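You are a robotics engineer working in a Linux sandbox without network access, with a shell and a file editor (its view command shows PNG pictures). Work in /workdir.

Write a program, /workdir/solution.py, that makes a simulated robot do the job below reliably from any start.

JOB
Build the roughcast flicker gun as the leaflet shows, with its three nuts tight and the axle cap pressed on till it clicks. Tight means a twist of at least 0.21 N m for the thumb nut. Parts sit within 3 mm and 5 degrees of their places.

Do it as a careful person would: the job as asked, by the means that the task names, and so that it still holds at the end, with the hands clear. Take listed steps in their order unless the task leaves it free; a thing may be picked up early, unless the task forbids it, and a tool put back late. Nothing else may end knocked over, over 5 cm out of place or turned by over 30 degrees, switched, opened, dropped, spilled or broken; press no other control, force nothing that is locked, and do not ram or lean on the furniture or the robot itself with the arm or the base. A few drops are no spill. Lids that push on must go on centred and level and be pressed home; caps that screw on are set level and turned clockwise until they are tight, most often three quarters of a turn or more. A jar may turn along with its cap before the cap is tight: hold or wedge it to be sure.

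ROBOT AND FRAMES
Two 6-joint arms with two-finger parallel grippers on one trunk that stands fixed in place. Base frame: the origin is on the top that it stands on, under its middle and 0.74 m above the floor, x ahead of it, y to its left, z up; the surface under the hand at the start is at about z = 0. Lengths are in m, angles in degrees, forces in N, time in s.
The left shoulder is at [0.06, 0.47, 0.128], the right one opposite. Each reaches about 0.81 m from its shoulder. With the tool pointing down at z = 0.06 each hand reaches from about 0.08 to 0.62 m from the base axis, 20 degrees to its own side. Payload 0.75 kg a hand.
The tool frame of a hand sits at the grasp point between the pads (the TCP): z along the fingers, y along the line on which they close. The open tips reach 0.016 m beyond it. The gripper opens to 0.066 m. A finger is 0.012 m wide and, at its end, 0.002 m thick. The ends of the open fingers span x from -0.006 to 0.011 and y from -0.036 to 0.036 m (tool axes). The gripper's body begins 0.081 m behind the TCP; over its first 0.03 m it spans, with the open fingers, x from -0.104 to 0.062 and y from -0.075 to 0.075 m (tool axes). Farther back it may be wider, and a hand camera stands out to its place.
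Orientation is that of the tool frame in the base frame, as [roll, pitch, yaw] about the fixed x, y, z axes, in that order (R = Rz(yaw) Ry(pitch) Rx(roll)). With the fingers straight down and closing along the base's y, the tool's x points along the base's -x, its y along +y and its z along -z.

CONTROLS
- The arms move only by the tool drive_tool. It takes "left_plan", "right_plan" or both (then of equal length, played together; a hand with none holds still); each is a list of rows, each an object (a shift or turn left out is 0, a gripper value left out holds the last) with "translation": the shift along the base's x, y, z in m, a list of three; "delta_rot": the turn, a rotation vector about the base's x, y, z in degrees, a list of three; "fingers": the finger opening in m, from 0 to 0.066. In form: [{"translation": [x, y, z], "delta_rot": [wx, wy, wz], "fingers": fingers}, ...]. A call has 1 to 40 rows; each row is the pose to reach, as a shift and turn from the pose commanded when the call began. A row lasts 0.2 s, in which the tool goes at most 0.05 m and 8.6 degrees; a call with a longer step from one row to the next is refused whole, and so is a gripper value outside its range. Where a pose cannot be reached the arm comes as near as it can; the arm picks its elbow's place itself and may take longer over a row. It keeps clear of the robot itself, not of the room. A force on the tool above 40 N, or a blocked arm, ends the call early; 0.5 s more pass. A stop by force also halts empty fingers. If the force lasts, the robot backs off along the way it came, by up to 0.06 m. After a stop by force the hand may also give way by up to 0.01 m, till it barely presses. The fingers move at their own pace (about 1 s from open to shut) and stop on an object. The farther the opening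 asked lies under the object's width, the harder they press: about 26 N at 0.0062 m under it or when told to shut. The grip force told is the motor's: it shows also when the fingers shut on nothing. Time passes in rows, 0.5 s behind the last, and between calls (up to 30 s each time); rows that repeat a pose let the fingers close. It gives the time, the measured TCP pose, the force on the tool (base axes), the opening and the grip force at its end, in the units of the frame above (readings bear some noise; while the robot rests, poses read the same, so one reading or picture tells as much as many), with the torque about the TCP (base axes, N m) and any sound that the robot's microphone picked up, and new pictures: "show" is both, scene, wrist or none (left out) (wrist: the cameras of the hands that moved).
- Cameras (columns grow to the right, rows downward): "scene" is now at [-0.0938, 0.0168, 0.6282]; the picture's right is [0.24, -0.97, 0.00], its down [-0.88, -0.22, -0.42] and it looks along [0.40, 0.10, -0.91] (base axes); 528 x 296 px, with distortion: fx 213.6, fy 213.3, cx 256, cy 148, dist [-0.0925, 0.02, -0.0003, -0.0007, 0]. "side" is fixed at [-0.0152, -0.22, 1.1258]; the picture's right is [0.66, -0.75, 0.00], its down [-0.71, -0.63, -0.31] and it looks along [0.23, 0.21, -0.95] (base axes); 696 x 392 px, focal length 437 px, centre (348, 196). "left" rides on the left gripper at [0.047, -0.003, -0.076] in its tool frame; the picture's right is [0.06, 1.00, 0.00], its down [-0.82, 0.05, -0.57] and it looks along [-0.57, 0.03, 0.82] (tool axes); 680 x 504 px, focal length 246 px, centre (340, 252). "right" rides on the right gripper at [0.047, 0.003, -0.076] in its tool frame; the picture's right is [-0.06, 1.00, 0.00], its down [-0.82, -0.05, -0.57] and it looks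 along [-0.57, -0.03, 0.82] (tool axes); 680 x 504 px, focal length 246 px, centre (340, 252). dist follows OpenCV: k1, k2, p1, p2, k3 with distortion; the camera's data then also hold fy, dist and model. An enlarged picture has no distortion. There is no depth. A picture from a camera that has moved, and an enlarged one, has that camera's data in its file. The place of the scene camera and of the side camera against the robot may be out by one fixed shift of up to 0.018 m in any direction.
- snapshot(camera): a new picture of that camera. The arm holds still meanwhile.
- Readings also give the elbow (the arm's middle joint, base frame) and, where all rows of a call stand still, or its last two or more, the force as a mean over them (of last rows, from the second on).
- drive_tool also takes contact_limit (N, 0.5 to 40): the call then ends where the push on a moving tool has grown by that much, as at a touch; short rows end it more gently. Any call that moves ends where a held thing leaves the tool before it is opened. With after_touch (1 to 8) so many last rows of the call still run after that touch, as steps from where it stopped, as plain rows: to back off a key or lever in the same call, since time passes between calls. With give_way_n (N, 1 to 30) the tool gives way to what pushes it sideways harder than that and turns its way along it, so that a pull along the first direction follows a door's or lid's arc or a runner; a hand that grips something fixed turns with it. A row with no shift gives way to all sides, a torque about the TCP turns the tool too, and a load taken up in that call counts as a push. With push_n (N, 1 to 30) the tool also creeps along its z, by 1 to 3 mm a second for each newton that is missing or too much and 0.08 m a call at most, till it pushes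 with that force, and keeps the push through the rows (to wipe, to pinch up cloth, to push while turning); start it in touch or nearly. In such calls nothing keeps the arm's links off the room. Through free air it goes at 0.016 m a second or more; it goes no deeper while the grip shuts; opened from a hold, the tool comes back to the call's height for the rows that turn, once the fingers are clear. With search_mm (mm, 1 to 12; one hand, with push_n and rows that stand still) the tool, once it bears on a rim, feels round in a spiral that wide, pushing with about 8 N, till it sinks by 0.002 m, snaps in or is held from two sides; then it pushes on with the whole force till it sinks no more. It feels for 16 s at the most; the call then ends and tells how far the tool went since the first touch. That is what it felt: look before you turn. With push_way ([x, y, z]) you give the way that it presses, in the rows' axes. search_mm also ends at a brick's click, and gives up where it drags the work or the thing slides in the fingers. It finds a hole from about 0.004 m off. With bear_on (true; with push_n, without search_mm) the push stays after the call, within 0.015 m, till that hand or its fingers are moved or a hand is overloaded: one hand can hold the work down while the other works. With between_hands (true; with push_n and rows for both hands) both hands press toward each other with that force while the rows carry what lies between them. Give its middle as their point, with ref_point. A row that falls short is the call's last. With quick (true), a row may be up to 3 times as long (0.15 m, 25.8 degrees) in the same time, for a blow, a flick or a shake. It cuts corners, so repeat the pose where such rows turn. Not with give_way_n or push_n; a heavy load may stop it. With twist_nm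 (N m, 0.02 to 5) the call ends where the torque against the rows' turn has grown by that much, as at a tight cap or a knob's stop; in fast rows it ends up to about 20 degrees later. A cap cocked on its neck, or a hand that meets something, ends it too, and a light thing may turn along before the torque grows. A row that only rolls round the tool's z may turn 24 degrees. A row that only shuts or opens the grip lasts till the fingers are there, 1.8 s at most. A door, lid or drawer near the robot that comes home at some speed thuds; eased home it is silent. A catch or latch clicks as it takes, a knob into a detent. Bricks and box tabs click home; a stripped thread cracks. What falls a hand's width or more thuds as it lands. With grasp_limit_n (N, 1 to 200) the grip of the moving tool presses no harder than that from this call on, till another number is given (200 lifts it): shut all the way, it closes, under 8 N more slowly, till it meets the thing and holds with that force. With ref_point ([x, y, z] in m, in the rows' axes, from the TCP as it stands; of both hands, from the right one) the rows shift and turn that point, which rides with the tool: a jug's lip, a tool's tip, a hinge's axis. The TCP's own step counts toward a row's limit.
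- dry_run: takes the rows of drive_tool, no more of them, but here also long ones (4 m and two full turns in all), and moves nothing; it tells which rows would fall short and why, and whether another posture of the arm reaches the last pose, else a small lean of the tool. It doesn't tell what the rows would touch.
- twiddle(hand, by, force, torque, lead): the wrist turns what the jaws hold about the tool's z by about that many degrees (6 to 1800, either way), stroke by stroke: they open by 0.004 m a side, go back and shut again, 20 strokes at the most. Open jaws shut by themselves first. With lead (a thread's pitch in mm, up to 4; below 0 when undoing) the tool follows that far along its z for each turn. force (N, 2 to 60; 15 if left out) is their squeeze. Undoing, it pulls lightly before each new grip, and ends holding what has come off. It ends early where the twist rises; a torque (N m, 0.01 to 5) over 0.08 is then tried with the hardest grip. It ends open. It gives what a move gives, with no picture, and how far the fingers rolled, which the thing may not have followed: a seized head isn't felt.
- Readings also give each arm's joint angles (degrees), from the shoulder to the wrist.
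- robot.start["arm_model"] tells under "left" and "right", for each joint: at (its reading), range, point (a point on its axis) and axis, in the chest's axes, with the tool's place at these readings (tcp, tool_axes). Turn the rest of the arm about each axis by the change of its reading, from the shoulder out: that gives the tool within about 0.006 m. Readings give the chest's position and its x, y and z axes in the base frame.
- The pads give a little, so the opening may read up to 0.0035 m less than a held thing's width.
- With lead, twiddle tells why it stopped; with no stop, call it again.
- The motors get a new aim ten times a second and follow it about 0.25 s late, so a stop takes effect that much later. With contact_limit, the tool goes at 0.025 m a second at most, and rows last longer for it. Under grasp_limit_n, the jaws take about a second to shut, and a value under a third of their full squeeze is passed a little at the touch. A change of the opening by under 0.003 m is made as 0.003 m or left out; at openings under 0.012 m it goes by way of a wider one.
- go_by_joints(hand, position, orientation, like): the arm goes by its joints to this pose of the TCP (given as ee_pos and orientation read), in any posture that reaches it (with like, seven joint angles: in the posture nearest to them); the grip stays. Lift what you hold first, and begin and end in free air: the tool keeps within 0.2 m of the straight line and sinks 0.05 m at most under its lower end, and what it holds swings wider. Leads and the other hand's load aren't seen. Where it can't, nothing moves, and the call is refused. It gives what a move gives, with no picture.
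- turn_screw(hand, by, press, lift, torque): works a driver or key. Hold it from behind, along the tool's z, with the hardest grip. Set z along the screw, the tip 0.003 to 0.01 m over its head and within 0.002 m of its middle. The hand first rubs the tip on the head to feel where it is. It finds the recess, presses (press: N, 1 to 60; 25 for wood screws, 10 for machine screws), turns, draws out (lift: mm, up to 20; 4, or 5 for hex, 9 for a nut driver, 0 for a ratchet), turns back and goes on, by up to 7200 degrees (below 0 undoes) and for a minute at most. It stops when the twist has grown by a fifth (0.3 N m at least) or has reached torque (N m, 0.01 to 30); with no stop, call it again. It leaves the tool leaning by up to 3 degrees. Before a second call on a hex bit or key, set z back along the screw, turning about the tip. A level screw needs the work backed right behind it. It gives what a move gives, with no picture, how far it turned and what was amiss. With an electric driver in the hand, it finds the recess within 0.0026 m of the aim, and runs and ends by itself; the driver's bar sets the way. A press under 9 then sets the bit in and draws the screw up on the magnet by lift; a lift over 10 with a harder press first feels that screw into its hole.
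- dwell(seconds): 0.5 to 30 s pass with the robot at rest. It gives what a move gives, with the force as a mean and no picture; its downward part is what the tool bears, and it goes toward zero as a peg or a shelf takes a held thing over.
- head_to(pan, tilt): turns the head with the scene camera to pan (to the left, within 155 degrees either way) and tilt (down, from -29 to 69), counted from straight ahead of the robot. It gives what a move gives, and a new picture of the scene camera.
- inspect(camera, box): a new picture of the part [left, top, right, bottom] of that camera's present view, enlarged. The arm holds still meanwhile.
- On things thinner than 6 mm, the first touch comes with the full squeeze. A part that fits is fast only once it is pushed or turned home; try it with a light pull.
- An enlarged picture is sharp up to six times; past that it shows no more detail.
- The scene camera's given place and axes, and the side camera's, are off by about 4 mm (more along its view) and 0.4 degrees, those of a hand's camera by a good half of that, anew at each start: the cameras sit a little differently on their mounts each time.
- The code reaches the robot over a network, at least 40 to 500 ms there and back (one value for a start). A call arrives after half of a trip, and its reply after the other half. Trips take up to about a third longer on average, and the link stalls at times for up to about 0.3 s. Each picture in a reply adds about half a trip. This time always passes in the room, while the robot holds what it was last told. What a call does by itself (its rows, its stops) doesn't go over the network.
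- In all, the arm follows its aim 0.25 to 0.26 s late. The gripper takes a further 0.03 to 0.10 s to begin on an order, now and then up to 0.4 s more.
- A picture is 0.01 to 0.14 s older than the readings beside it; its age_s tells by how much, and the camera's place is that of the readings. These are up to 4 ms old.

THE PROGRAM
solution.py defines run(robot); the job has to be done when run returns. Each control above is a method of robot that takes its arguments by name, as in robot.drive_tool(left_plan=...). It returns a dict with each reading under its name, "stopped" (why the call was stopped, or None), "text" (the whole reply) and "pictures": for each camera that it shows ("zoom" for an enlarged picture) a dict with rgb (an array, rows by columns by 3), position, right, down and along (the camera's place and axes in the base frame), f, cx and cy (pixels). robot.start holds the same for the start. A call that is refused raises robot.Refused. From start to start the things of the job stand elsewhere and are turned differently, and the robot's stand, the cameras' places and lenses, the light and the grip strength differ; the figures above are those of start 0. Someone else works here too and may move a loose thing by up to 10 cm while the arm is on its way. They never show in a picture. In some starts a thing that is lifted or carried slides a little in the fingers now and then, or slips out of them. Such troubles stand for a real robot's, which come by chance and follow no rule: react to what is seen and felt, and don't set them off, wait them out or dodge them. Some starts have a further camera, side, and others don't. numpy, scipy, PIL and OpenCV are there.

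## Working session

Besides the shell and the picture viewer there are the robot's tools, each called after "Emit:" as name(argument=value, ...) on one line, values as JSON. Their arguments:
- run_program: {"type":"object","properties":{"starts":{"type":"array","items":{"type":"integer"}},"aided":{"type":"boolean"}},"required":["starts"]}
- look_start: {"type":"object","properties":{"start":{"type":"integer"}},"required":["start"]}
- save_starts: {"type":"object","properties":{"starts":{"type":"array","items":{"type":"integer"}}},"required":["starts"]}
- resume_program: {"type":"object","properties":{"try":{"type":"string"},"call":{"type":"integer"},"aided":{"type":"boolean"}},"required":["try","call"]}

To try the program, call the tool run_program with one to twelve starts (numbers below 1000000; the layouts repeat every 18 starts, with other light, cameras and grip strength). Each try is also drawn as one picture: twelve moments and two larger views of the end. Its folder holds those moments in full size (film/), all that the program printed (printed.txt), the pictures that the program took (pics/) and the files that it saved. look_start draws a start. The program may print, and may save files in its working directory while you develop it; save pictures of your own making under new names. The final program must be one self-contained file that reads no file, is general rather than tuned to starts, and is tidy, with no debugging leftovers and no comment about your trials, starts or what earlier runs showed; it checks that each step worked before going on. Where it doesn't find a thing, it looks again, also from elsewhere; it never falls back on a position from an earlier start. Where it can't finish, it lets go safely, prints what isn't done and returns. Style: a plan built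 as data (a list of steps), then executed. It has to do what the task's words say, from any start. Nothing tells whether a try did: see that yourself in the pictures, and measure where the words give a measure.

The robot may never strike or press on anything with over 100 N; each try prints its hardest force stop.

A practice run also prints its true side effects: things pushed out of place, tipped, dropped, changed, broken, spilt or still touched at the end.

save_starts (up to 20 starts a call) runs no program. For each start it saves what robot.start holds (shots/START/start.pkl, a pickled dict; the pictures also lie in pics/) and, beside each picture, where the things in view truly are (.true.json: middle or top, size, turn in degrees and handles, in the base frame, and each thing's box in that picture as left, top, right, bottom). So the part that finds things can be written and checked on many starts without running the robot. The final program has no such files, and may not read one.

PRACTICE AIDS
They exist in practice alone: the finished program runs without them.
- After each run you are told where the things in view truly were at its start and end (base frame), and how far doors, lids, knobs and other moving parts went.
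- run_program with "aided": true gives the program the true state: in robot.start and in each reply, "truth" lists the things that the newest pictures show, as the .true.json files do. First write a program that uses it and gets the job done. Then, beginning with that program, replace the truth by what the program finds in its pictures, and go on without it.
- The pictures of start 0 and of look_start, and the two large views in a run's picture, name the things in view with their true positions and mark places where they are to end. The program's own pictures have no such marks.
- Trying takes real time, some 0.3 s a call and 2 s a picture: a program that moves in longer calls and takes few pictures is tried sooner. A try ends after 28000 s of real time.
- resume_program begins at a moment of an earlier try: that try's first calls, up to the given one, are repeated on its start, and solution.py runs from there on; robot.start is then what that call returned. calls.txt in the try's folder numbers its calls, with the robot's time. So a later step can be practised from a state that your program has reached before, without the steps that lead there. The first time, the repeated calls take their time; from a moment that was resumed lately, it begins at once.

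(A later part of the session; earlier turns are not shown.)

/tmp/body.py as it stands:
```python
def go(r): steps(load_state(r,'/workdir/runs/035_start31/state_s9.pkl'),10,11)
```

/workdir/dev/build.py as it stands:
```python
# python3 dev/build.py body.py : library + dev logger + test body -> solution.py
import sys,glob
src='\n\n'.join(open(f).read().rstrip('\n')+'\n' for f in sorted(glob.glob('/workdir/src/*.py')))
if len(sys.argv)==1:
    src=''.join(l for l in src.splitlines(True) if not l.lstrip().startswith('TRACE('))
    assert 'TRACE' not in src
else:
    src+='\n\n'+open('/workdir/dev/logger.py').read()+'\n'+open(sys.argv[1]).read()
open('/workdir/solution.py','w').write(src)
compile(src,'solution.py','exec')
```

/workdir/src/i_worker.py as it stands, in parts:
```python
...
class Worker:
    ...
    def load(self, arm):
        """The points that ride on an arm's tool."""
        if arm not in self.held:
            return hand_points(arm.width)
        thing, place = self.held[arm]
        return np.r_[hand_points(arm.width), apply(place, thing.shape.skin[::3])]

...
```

Emit:
run_program(starts=[90,92,88,95], aided=true)

```text
start 90: the program ran to its end; ended at 713 s after 402 calls; force stops 1, the hardest at 40 N; side effects: none; picture: runs/047_start90/film.png
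truly, at the start (base frame, m): flicker gun frame middle [0.3, 0.055, 0.085], turned -80.0 degrees; square shaft middle [0.265, 0.46, 0.092], turned -90.0 degrees; spring comb wheel middle [0.014, 0.123, 0.009], turned -3.0 degrees; nylon spacer middle [0.026, -0.197, 0.006], turned 177.0 degrees; spring comb wheel middle [0.18, 0.32, 0.009], turned -14.0 degrees; nylon spacer middle [0.353, -0.371, 0.006], turned 126.0 degrees; spring comb wheel middle [0.115, -0.074, 0.009], turned 174.0 degrees; nylon spacer middle [0.61, -0.384, 0.006], turned 81.0 degrees; spring comb wheel middle [0.219, -0.25, 0.009], turned -98.0 degrees; flicker bar middle [0.33, 0.46, 0.07], turned -90.0 degrees; wooden carrying handle middle [0.378, 0.436, 0.07], turned 104.0 degrees; curved hood middle [0.379, -0.23, 0.056], turned -90.0 degrees; upper side plate middle [0.38, 0.294, 0.013], turned -94.0 degrees; crank middle [0.439, 0.009, 0.025], turned -86.0 degrees; thumb nut middle [0.146, 0.095, 0.007], turned 65.0 degrees; thumb nut middle [0.236, -0.146, 0.007], turned -145.0 degrees
truly, at the end (base frame, m): flicker gun frame middle [0.3, 0.055, 0.085], turned -80.0 degrees; square shaft middle [0.265, 0.46, 0.092], turned -90.0 degrees; spring comb wheel middle [0.014, 0.123, 0.009], turned -3.0 degrees; nylon spacer middle [0.026, -0.197, 0.006], turned 177.0 degrees; spring comb wheel middle [0.18, 0.32, 0.009], turned -14.0 degrees; nylon spacer middle [0.199, 0.159, 0.006], turned -125.0 degrees; spring comb wheel middle [0.115, -0.074, 0.009], turned 174.0 degrees; nylon spacer middle [0.61, -0.384, 0.006], turned 81.0 degrees; spring comb wheel middle [0.219, -0.25, 0.009], turned -98.0 degrees; flicker bar middle [0.33, 0.46, 0.07], turned -90.0 degrees; wooden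 carrying handle middle [0.378, 0.436, 0.07], turned 104.0 degrees; curved hood middle [0.379, -0.23, 0.056], turned -90.0 degrees; upper side plate middle [0.38, 0.294, 0.013], turned -94.0 degrees; crank middle [0.439, 0.009, 0.025], turned -86.0 degrees; thumb nut middle [0.146, 0.095, 0.007], turned 65.0 degrees; thumb nut middle [0.238, -0.121, 0.007], turned -81.0 degrees
DONE
laid nut <288.3 -116.8 13.0 y-177.7 t90.0>
  head finds ['<288.8 -116.2 12.7 y-164.0 t88.1>'] None
  upright again nut <240.4 -119.6 0.8 y69.2 t0.2>
laid spacer <116.2 -205.0 15.1 y-110.0 t90.0>
  head finds [] [ 429.08 -546.14]
  upright again spacer <201.5 160.1 0.9 y-80.3 t0.2>
laid cap <155.4 -154.5 11.4 y-170.5 t85.4>
  head finds ['<164.9 -160.5 10.0 y143.5 t90.2>'] None
retake cap: the cap is not where it was
  upright again cap <119.5 199.2 16.2 y65.2 t179.9>
wall 701 cpu 346 calls 402

start 92: the program ran to its end; ended at 717 s after 358 calls; force stops 0; side effects: none; picture: runs/047_start92/film.png
truly, at the start (base frame, m): flicker gun frame middle [0.342, 0.035, 0.085], turned -88.0 degrees; square shaft middle [0.315, 0.46, 0.092], turned -90.0 degrees; spring comb wheel middle [0.318, 0.218, 0.009], turned -99.0 degrees; nylon spacer middle [0.101, -0.015, 0.006], turned 160.0 degrees; spring comb wheel middle [0.184, 0.29, 0.009], turned -104.0 degrees; nylon spacer middle [0.072, -0.26, 0.006], turned 67.0 degrees; spring comb wheel middle [0.244, -0.142, 0.009], turned -93.0 degrees; nylon spacer middle [0.47, -0.435, 0.006], turned -68.0 degrees; spring comb wheel middle [0.268, -0.323, 0.009], turned -88.0 degrees; flicker bar middle [0.38, 0.46, 0.07], turned -90.0 degrees; wooden carrying handle middle [0.427, 0.54, 0.056], turned -144.0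 degrees; curved hood middle [0.423, -0.281, 0.056], turned -84.0 degrees; upper side plate middle [0.558, 0.365, 0.013], turned -105.0 degrees; crank middle [0.481, 0.072, 0.025], turned -83.0 degrees; thumb nut middle [0.112, 0.144, 0.007], turned 163.0 degrees; thumb nut middle [0.12, 0.085, 0.007], turned 92.0 degrees
truly, at the end (base frame, m): flicker gun frame middle [0.342, 0.035, 0.085], turned -88.0 degrees; square shaft middle [0.315, 0.46, 0.092], turned -90.0 degrees; spring comb wheel middle [0.318, 0.218, 0.009], turned -99.0 degrees; nylon spacer middle [0.101, -0.015, 0.006], turned 160.0 degrees; spring comb wheel middle [0.184, 0.29, 0.009], turned -104.0 degrees; nylon spacer middle [0.072, -0.26, 0.006], turned 67.0 degrees; spring comb wheel middle [0.244, -0.142, 0.009], turned -93.0 degrees; nylon spacer middle [0.204, 0.0, 0.006], turned 107.0 degrees; spring comb wheel middle [0.268, -0.323, 0.009], turned -88.0 degrees; flicker bar middle [0.38, 0.46, 0.07], turned -90.0 degrees; wooden carrying handle middle [0.427, 0.54, 0.056], turned -144.0 degrees; curved hood middle [0.423, -0.281, 0.056], turned -84.0 degrees; upper side plate middle [0.558, 0.365, 0.013], turned -105.0 degrees; crank middle [0.481, 0.072, 0.025], turned -83.0 degrees; thumb nut middle [0.112, 0.144, 0.007], turned 163.0 degrees; thumb nut middle [0.12, 0.085, 0.007], turned 92.0 degrees
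DONE
laid nut <154.1 166.5 12.5 y159.2 t90.0>
  head finds ['<153.8 166.7 13.5 y-78.3 t89.7>'] None
  upright again nut <199.8 80.6 1.0 y-58.2 t0.2>
laid spacer <123.8 -164.3 15.3 y-27.7 t90.0>
  head finds ['<122.9 -153.0 14.9 y-87.4 t89.7>'] None
  upright again spacer <200.0 -0.8 0.7 y-88.5 t0.1>
laid cap <366.8 -116.4 9.5 y-134.6 t88.0>
  head finds ['<360.7 -121.6 -0.0 y0.0 t0.0>'] None
retake cap: the cap has moved
  upright again cap <200.2 160.4 0.3 y-88.5 t0.1>
wall 636 cpu 275 calls 358

start 88: the program ran to its end; ended at 524 s after 337 calls; force stops 0; side effects: none; picture: runs/047_start88/film.png
truly, at the start (base frame, m): flicker gun frame middle [0.337, 0.031, 0.085], turned -91.0 degrees; square shaft middle [0.315, 0.46, 0.092], turned -90.0 degrees; spring comb wheel middle [0.101, 0.137, 0.009], turned 18.0 degrees; nylon spacer middle [0.3, -0.174, 0.006], turned -85.0 degrees; spring comb wheel middle [0.257, 0.29, 0.009], turned 82.0 degrees; nylon spacer middle [0.433, -0.274, 0.006], turned 94.0 degrees; spring comb wheel middle [0.119, -0.147, 0.009], turned 9.0 degrees; nylon spacer middle [0.233, -0.111, 0.006], turned -21.0 degrees; spring comb wheel middle [0.288, -0.315, 0.009], turned 128.0 degrees; flicker bar middle [0.38, 0.46, 0.07], turned -90.0 degrees; wooden carrying handle middle [0.531, 0.483, 0.056], turned 34.0 degrees; curved hood middle [0.563, -0.359, 0.056], turned 87.0 degrees; upper side plate middle [0.439, 0.29, 0.013], turned -90.0 degrees; crank middle [0.468, -0.057, 0.025], turned -101.0 degrees; thumb nut middle [0.356, -0.137, 0.007], turned 117.0 degrees; thumb nut middle [0.161, -0.01, 0.007], turned 43.0 degrees
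truly, at the end (base frame, m): flicker gun frame middle [0.337, 0.031, 0.085], turned -91.0 degrees; square shaft middle [0.315, 0.46, 0.092], turned -90.0 degrees; spring comb wheel middle [0.101, 0.137, 0.009], turned 18.0 degrees; nylon spacer middle [0.3, -0.174, 0.006], turned -85.0 degrees; spring comb wheel middle [0.257, 0.29, 0.009], turned 82.0 degrees; nylon spacer middle [0.161, -0.279, 0.006], turned 132.0 degrees; spring comb wheel middle [0.119, -0.147, 0.009], turned 9.0 degrees; nylon spacer middle [0.233, -0.111, 0.006], turned -21.0 degrees; spring comb wheel middle [0.288, -0.315, 0.009], turned 128.0 degrees; flicker bar middle [0.38, 0.46, 0.07], turned -90.0 degrees; wooden carrying handle middle [0.531, 0.483, 0.056], turned 34.0 degrees; curved hood middle [0.563, -0.359, 0.056], turned 87.0 degrees; upper side plate middle [0.439, 0.29, 0.013], turned -90.0 degrees; crank middle [0.468, -0.057, 0.025], turned -101.0 degrees; thumb nut middle [0.198, 0.08, 0.007], turned -121.0 degrees; thumb nut middle [0.161, -0.01, 0.007], turned 43.0 degrees
DONE
laid nut <209.0 -234.8 13.2 y7.8 t90.2>
  head finds ['<209.3 -234.1 13.9 y-172.3 t90.3>'] None
  upright again nut <198.5 80.3 1.2 y-91.3 t0.2>
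laid spacer <354.1 -120.7 15.0 y-0.9 t90.5>
  head finds ['<365.6 -121.0 15.0 y178.8 t90.0>'] None
  upright again spacer <161.5 -279.4 0.8 y-91.4 t0.1>
laid cap <238.6 -250.9 8.6 y-16.4 t86.3>
  head finds ['<238.6 -250.7 10.0 y133.4 t89.9>'] None
retake cap: the cap is not where it was
retake cap: the cap has moved
  upright again cap <201.1 -40.5 -0.1 y118.6 t0.1>
wall 401 cpu 139 calls 337

start 95: the program ran to its end; ended at 770 s after 379 calls; force stops 0; side effects: none; picture: runs/047_start95/film.png
truly, at the start (base frame, m): flicker gun frame middle [0.357, 0.043, 0.085], turned -85.0 degrees; square shaft middle [0.315, 0.46, 0.092], turned -90.0 degrees; spring comb wheel middle [0.226, 0.229, 0.009], turned -88.0 degrees; nylon spacer middle [0.342, -0.471, 0.006], turned -41.0 degrees; spring comb wheel middle [0.097, 0.266, 0.009], turned -1.0 degrees; nylon spacer middle [0.08, -0.261, 0.006], turned -97.0 degrees; spring comb wheel middle [0.238, -0.145, 0.009], turned -99.0 degrees; nylon spacer middle [0.424, -0.358, 0.006], turned 70.0 degrees; spring comb wheel middle [0.264, -0.286, 0.009], turned -91.0 degrees; flicker bar middle [0.38, 0.46, 0.07], turned -90.0 degrees; wooden carrying handle middle [0.301, 0.353, 0.056], turned -158.0 degrees; curved hood middle [0.412, -0.161, 0.056], turned -89.0 degrees; upper side plate middle [0.428, 0.277, 0.013], turned -90.0 degrees; crank middle [0.498, 0.023, 0.025], turned -88.0 degrees; thumb nut middle [0.137, 0.169, 0.007], turned -35.0 degrees; thumb nut middle [0.194, 0.05, 0.007], turned -61.0 degrees
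truly, at the end (base frame, m): flicker gun frame middle [0.357, 0.043, 0.085], turned -85.0 degrees; square shaft middle [0.315, 0.46, 0.092], turned -90.0 degrees; spring comb wheel middle [0.226, 0.229, 0.009], turned -88.0 degrees; nylon spacer middle [0.158, 0.079, 0.006], turned -145.0 degrees; spring comb wheel middle [0.097, 0.266, 0.009], turned -1.0 degrees; nylon spacer middle [0.08, -0.261, 0.006], turned -97.0 degrees; spring comb wheel middle [0.238, -0.145, 0.009], turned -99.0 degrees; nylon spacer middle [0.424, -0.358, 0.006], turned 70.0 degrees; spring comb wheel middle [0.264, -0.286, 0.009], turned -91.0 degrees; flicker bar middle [0.38, 0.46, 0.07], turned -90.0 degrees; wooden carrying handle middle [0.301, 0.353, 0.056], turned -158.0 degrees; curved hood middle [0.412, -0.161, 0.056], turned -89.0 degrees; upper side plate middle [0.428, 0.277, 0.013], turned -90.0 degrees; crank middle [0.498, 0.023, 0.025], turned -88.0 degrees; thumb nut middle [0.137, 0.169, 0.007], turned -35.0 degrees; thumb nut middle [0.198, -0.001, 0.007], turned 155.0 degrees
DONE
laid nut <114.6 84.5 13.5 y-115.0 t90.0>
  head finds [] [116.2   76.62]
  upright again nut <200.9 0.0 0.9 y-84.7 t0.2>
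laid spacer <156.3 -35.6 15.0 y154.9 t90.0>
  head finds ['<165.4 -42.5 15.0 y139.3 t90.1>'] None
  upright again spacer <159.7 80.3 0.4 y-85.0 t0.1>
laid cap <127.1 -78.1 9.8 y-174.7 t89.0>
  head finds ['<127.4 -77.4 10.0 y-175.4 t90.0>'] None
  upright again cap <120.4 -120.2 -0.2 y-85.0 t0.1>
wall 639 cpu 272 calls 379
```

```bash
cd /workdir; sed -n '/LAID cap/,$p' runs/047_start90/trace.txt | cut -c1-190; echo; sed -n '/LAID cap/,$p' runs/047_start88/trace.txt | cut -c1-190 | head -14; python3 - <<'E'
import pickle
s,log=pickle.load(open('/workdir/runs/047_start90/log.pkl','rb'))
for i,l in enumerate(log):
    if l[3].get('stopped'): print(i+1,l[0],l[3]['stopped'],l[3]['time_s'],[l[3][k] for k in l[3] if 'ee_pos' in k or 'contact_force' in k])
E
```

```text
278 484s LAID cap <155.4 -154.5 11.4 y-170.5 t85.4>
279 484s sight#36 frame <299.5 50.5 -0.0 y-80.3 t0.0> d [-0. -0. -0.  0. -0. -0.] m 0.85/0.83 seen 0.95
295 484s survey#37 gone new (cap <164.9 -160.5 10.0 y143.5 t90.2>) missing [] {}
295 484s detour cap 13.39 (left 2.11 <113.1 198.8 10.0 y39.7 t90.0>)
299 526s sight#38 cap <170.1 -190.3 28.9 y138.3 t81.4> d [-18.8  20.9 -22.    5.4  -8.8  -0.1] m 0.28/0.18 seen 0.93
299 526s TROUBLE retake cap the cap is not where it was
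302 536s sight#39 frame <299.6 50.6 -0.1 y-80.3 t0.0> d [-0.1  0.  -0.1  0.   0.   0. ] m 0.85/0.83 seen 0.95
318 536s survey#40 gone new missing ['cap'] {'cap': array([  60.85, -166.95])}
319 536s sight#41 frame <299.5 50.5 -0.0 y-80.3 t0.0> d [ 0.1 -0.  -0.   0.  -0.  -0. ] m 0.85/0.84 seen 0.95
335 536s survey#42 gone new missing ['cap'] {'cap': array([  60.79, -167.02])}
341 572s survey#43 gone new (cap <64.7 -174.2 10.1 y63.4 t90.2>) missing [] {}
341 572s search cap right <99.6 -239.2 216.2 y78.5 t170.2>
341 572s detour cap 13.53 (left 1.99 <113.1 198.8 10.0 y39.7 t90.0>)
346 614s sight#44 cap <64.1 -173.6 10.8 y62.3 t94.2> d [-0.7  0.8  0.3  1.   4.   0. ] m 0.77/0.73 seen 0.99
348 619s at grip 0.80 [0.44 0.65 0.09]
349 621s shut 17.80 [-1.01  0.64  0.8  -0.13  0.07  0.51]
352 622s sight#45 cap <65.6 -174.0 58.8 y61.2 t92.2> d [ 0.7 -0.4 -0.8  1.2 -1.8  0. ] m 0.67/0.55 seen 0.87
352 622s in hand 17.80 [ 0.88 -0.35 -0.66  1.23 -1.82  0.02]
355 627s sight#46 cap <114.7 196.8 38.9 y39.4 t90.1> d [ 0.  -0.   0.1  0.  -0.   0. ] m 0.73/0.63 seen 0.85
355 627s in hand 17.80 [ 0.01 -0.    0.14  0.02 -0.02  0.  ]
361 635s sight#47 cap <113.8 206.0 10.3 y39.3 t92.2> d [3.2 6.2 1.9 1.5 1.7 0. ] m 0.71/0.65 seen 0.98
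361 635s detour cap 10.06 (left 5.01 <120.0 200.0 0.0 y129.7 t0.0>)
365 647s sight#48 cap <113.9 206.6 9.6 y39.2 t92.2> d [ 1.   0.2  0.1  0.  -0.   0. ] m 0.79/0.75 seen 1.00
367 653s at grip 0.80 [-0.26 -1.5  -0.53]
368 654s shut 17.50 [-0.43 -1.58 -0.16 -0.06 -0.12 -0.21]
371 656s sight#49 cap <113.9 207.1 60.3 y38.9 t93.9> d [ 1.   1.2 -0.9  0.8  1.8  0. ] m 0.72/0.56 seen 0.83
371 656s in hand 17.50 [ 1.    1.31 -0.84  0.77  1.85  0.01]
374 666s sight#50 cap <118.5 199.8 30.1 y130.0 t0.6> d [ 0.   0.   0.2  0.  -0.2  0. ] m 0.75/0.67 seen 0.77
374 666s in hand 17.50 [ 0.02  0.02  0.16  0.03 -0.24  0.  ]
380 674s sight#51 cap <119.1 200.4 1.0 y2.6 t0.1> d [   0.9    0.5    1.    -0.1    0.  -127.1] m 0.76/0.73 seen 1.01
380 674s == retake cap left 0.65 <119.1 200.4 1.0 y2.6 t0.1> <-0.4 -0.4 21.1 y-135.0 t170.0> -210 0.00
384 682s sight#52 cap <119.5 201.0 3.0 y2.6 t0.0> d [ 0.4  0.6  2.   0.   0.1 -0. ] m 0.69/0.63 seen 1.01
386 687s at grip 0.80 [ 0.61 -0.18  0.63]
387 688s shut 18.20 [ 0.51 -1.12  1.59  0.06 -0.18  0.15]
390 690s sight#53 cap <118.3 200.7 55.2 y2.6 t0.3> d [-1.2  0.3 -0.6  0.1 -0.1  0. ] m 0.73/0.52 seen 0.83
390 690s in hand 18.20 [-1.34  0.42 -0.69  0.14 -0.11 -0.  ]
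393 694s sight#54 cap <119.6 199.9 30.9 y-79.7 t0.5> d [ 0.2  0.1  0.1  0.1 -0.1 -0. ] m 0.70/0.52 seen 0.88
393 694s in hand 18.20 [ 0.08  0.09  0.15  0.09 -0.05  0.  ]
399 702s sight#55 cap <119.5 199.2 16.2 y65.2 t179.9> d [   0.7   -0.7   16.2 -134.3 -119.8    0.2] m 0.64/0.59 seen 1.00

252 404s LAID cap <238.6 -250.9 8.6 y-16.4 t86.3>
253 404s sight#34 frame <333.2 25.8 -0.1 y-91.4 t0.0> d [-0.  -0.  -0.1 -0.  -0.   0. ] m 0.83/0.82 seen 0.97
269 404s survey#35 gone new (cap <238.6 -250.7 10.0 y133.4 t89.9>) missing [] {}
269 404s detour cap 8.81 (right 3.81 <200.0 -40.0 0.0 y-76.4 t0.0>)
273 428s sight#36 cap <261.6 -251.6 24.6 y124.1 t79.0> d [-14.6 -16.1 -16.4  10.1 -10.9   0. ] m 0.28/0.20 seen 1.01
273 428s TROUBLE retake cap the cap is not where it was
276 436s sight#37 frame <333.2 25.8 -0.1 y-91.4 t0.0> d [ 0.   0.  -0.1 -0.  -0.  -0. ] m 0.83/0.82 seen 0.97
292 436s survey#38 gone new (cap <175.3 -227.8 0.0 y0.0 t0.0>) missing [] {}
292 436s == retake cap right 0.13 <175.3 -227.8 0.0 y0.0 t0.0> <1.8 1.8 20.0 y0.0 t180.0> 105 0.00
296 448s sight#39 cap <180.5 -232.2 9.6 y139.4 t89.4> d [   5.1   -4.5    9.6 -103.    38.2  104.2] m 0.46/0.42 seen 1.01
296 448s TROUBLE retake cap the cap has moved
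296 448s detour cap 10.70 (right 5.80 <200.0 -40.0 0.0 y148.6 t0.0>)
300 462s sight#40 cap <179.8 -231.8 9.2 y5.5 t86.1> d [-0.4  0.2  0.8  3.1  1.6  0.1] m 0.64/0.54 seen 1.00
302 467s at grip 0.80 [ 0.28 -0.83  0.78]
122 drive_tool stopped in row 4 (right hand): the force on the tool passed its limit at 40 N (the readings are from after the stop); the commanded pose is now the measured one 205.5 [[0.2646, 0.3678, 0.3148], [0.1, 0.4, -0.5], [0.2688, -0.1183, 0.0282], [0.9, -1.3, -0.9]]
```

```bash
cd /workdir; for d in runs/0[2-4]*_start*; do if [ -f $d/trace.txt ] && grep -q "test drop" $d/trace.txt; then continue; fi; n=$(grep -h "lost what\|not in the hand" $d/printed.txt 2>/dev/null | cut -d: -f1 | sort | uniq -c | tr -s ' ' | tr '\n' ';'); [ -n "$n" ] && echo "${d:5} $n"; done; ls -d runs/03[5-9]_* runs/040* runs/043* | wc -l; grep -l "hood" runs/042_*/printed.txt | xargs grep -c hood
```

```text
031_start24  1 set on the first nut;
031_start27  1 flicker bar;
038_start38  1 second wheel;
038_start40  1 set on the first nut;
038_start42  1 handle;
038_start49  1 handle;
040_start61  1 first wheel;
040_start69  1 upper plate;
043_start90  4 set on the third nut;
043_start92  1 set on the third nut;
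043_start93  2 upper plate;
54
runs/042_start73/printed.txt:1
runs/042_start75/printed.txt:1
runs/042_start76/printed.txt:1
runs/042_start79/printed.txt:8
runs/042_start81/printed.txt:2
runs/042_start85/printed.txt:1
```

```bash
cd /workdir; python3 dev/build.py; cp solution.py /tmp/final_b.py; cp -r src /tmp/src_048; wc -l solution.py; python3 -m pyflakes solution.py 2>/dev/null | head; grep -n "TRACE\|pickle\|open(" solution.py; awk 'length>130' solution.py | wc -l; sed -n 1,25p solution.py; python3 -c "
import solution; print(len(solution.PLAN))"; rm -rf __pycache__
```

```text
2038 solution.py
0
"""Builds the roughcast flicker gun. Lengths are in mm and angles in degrees; poses are 4x4 matrices."""
import contextlib
import functools
import itertools
from collections import namedtuple

import cv2
import numpy as np
from numpy.linalg import inv, norm
from scipy.optimize import least_squares
from scipy.spatial import ConvexHull, cKDTree
from scipy.spatial.transform import Rotation

cv2.setNumThreads(1)


class Trouble(Exception):
    """A step did not come out as it should."""


class Lost(Trouble):
    """A part is no longer in the hand."""


class Moved(Trouble):
29
```

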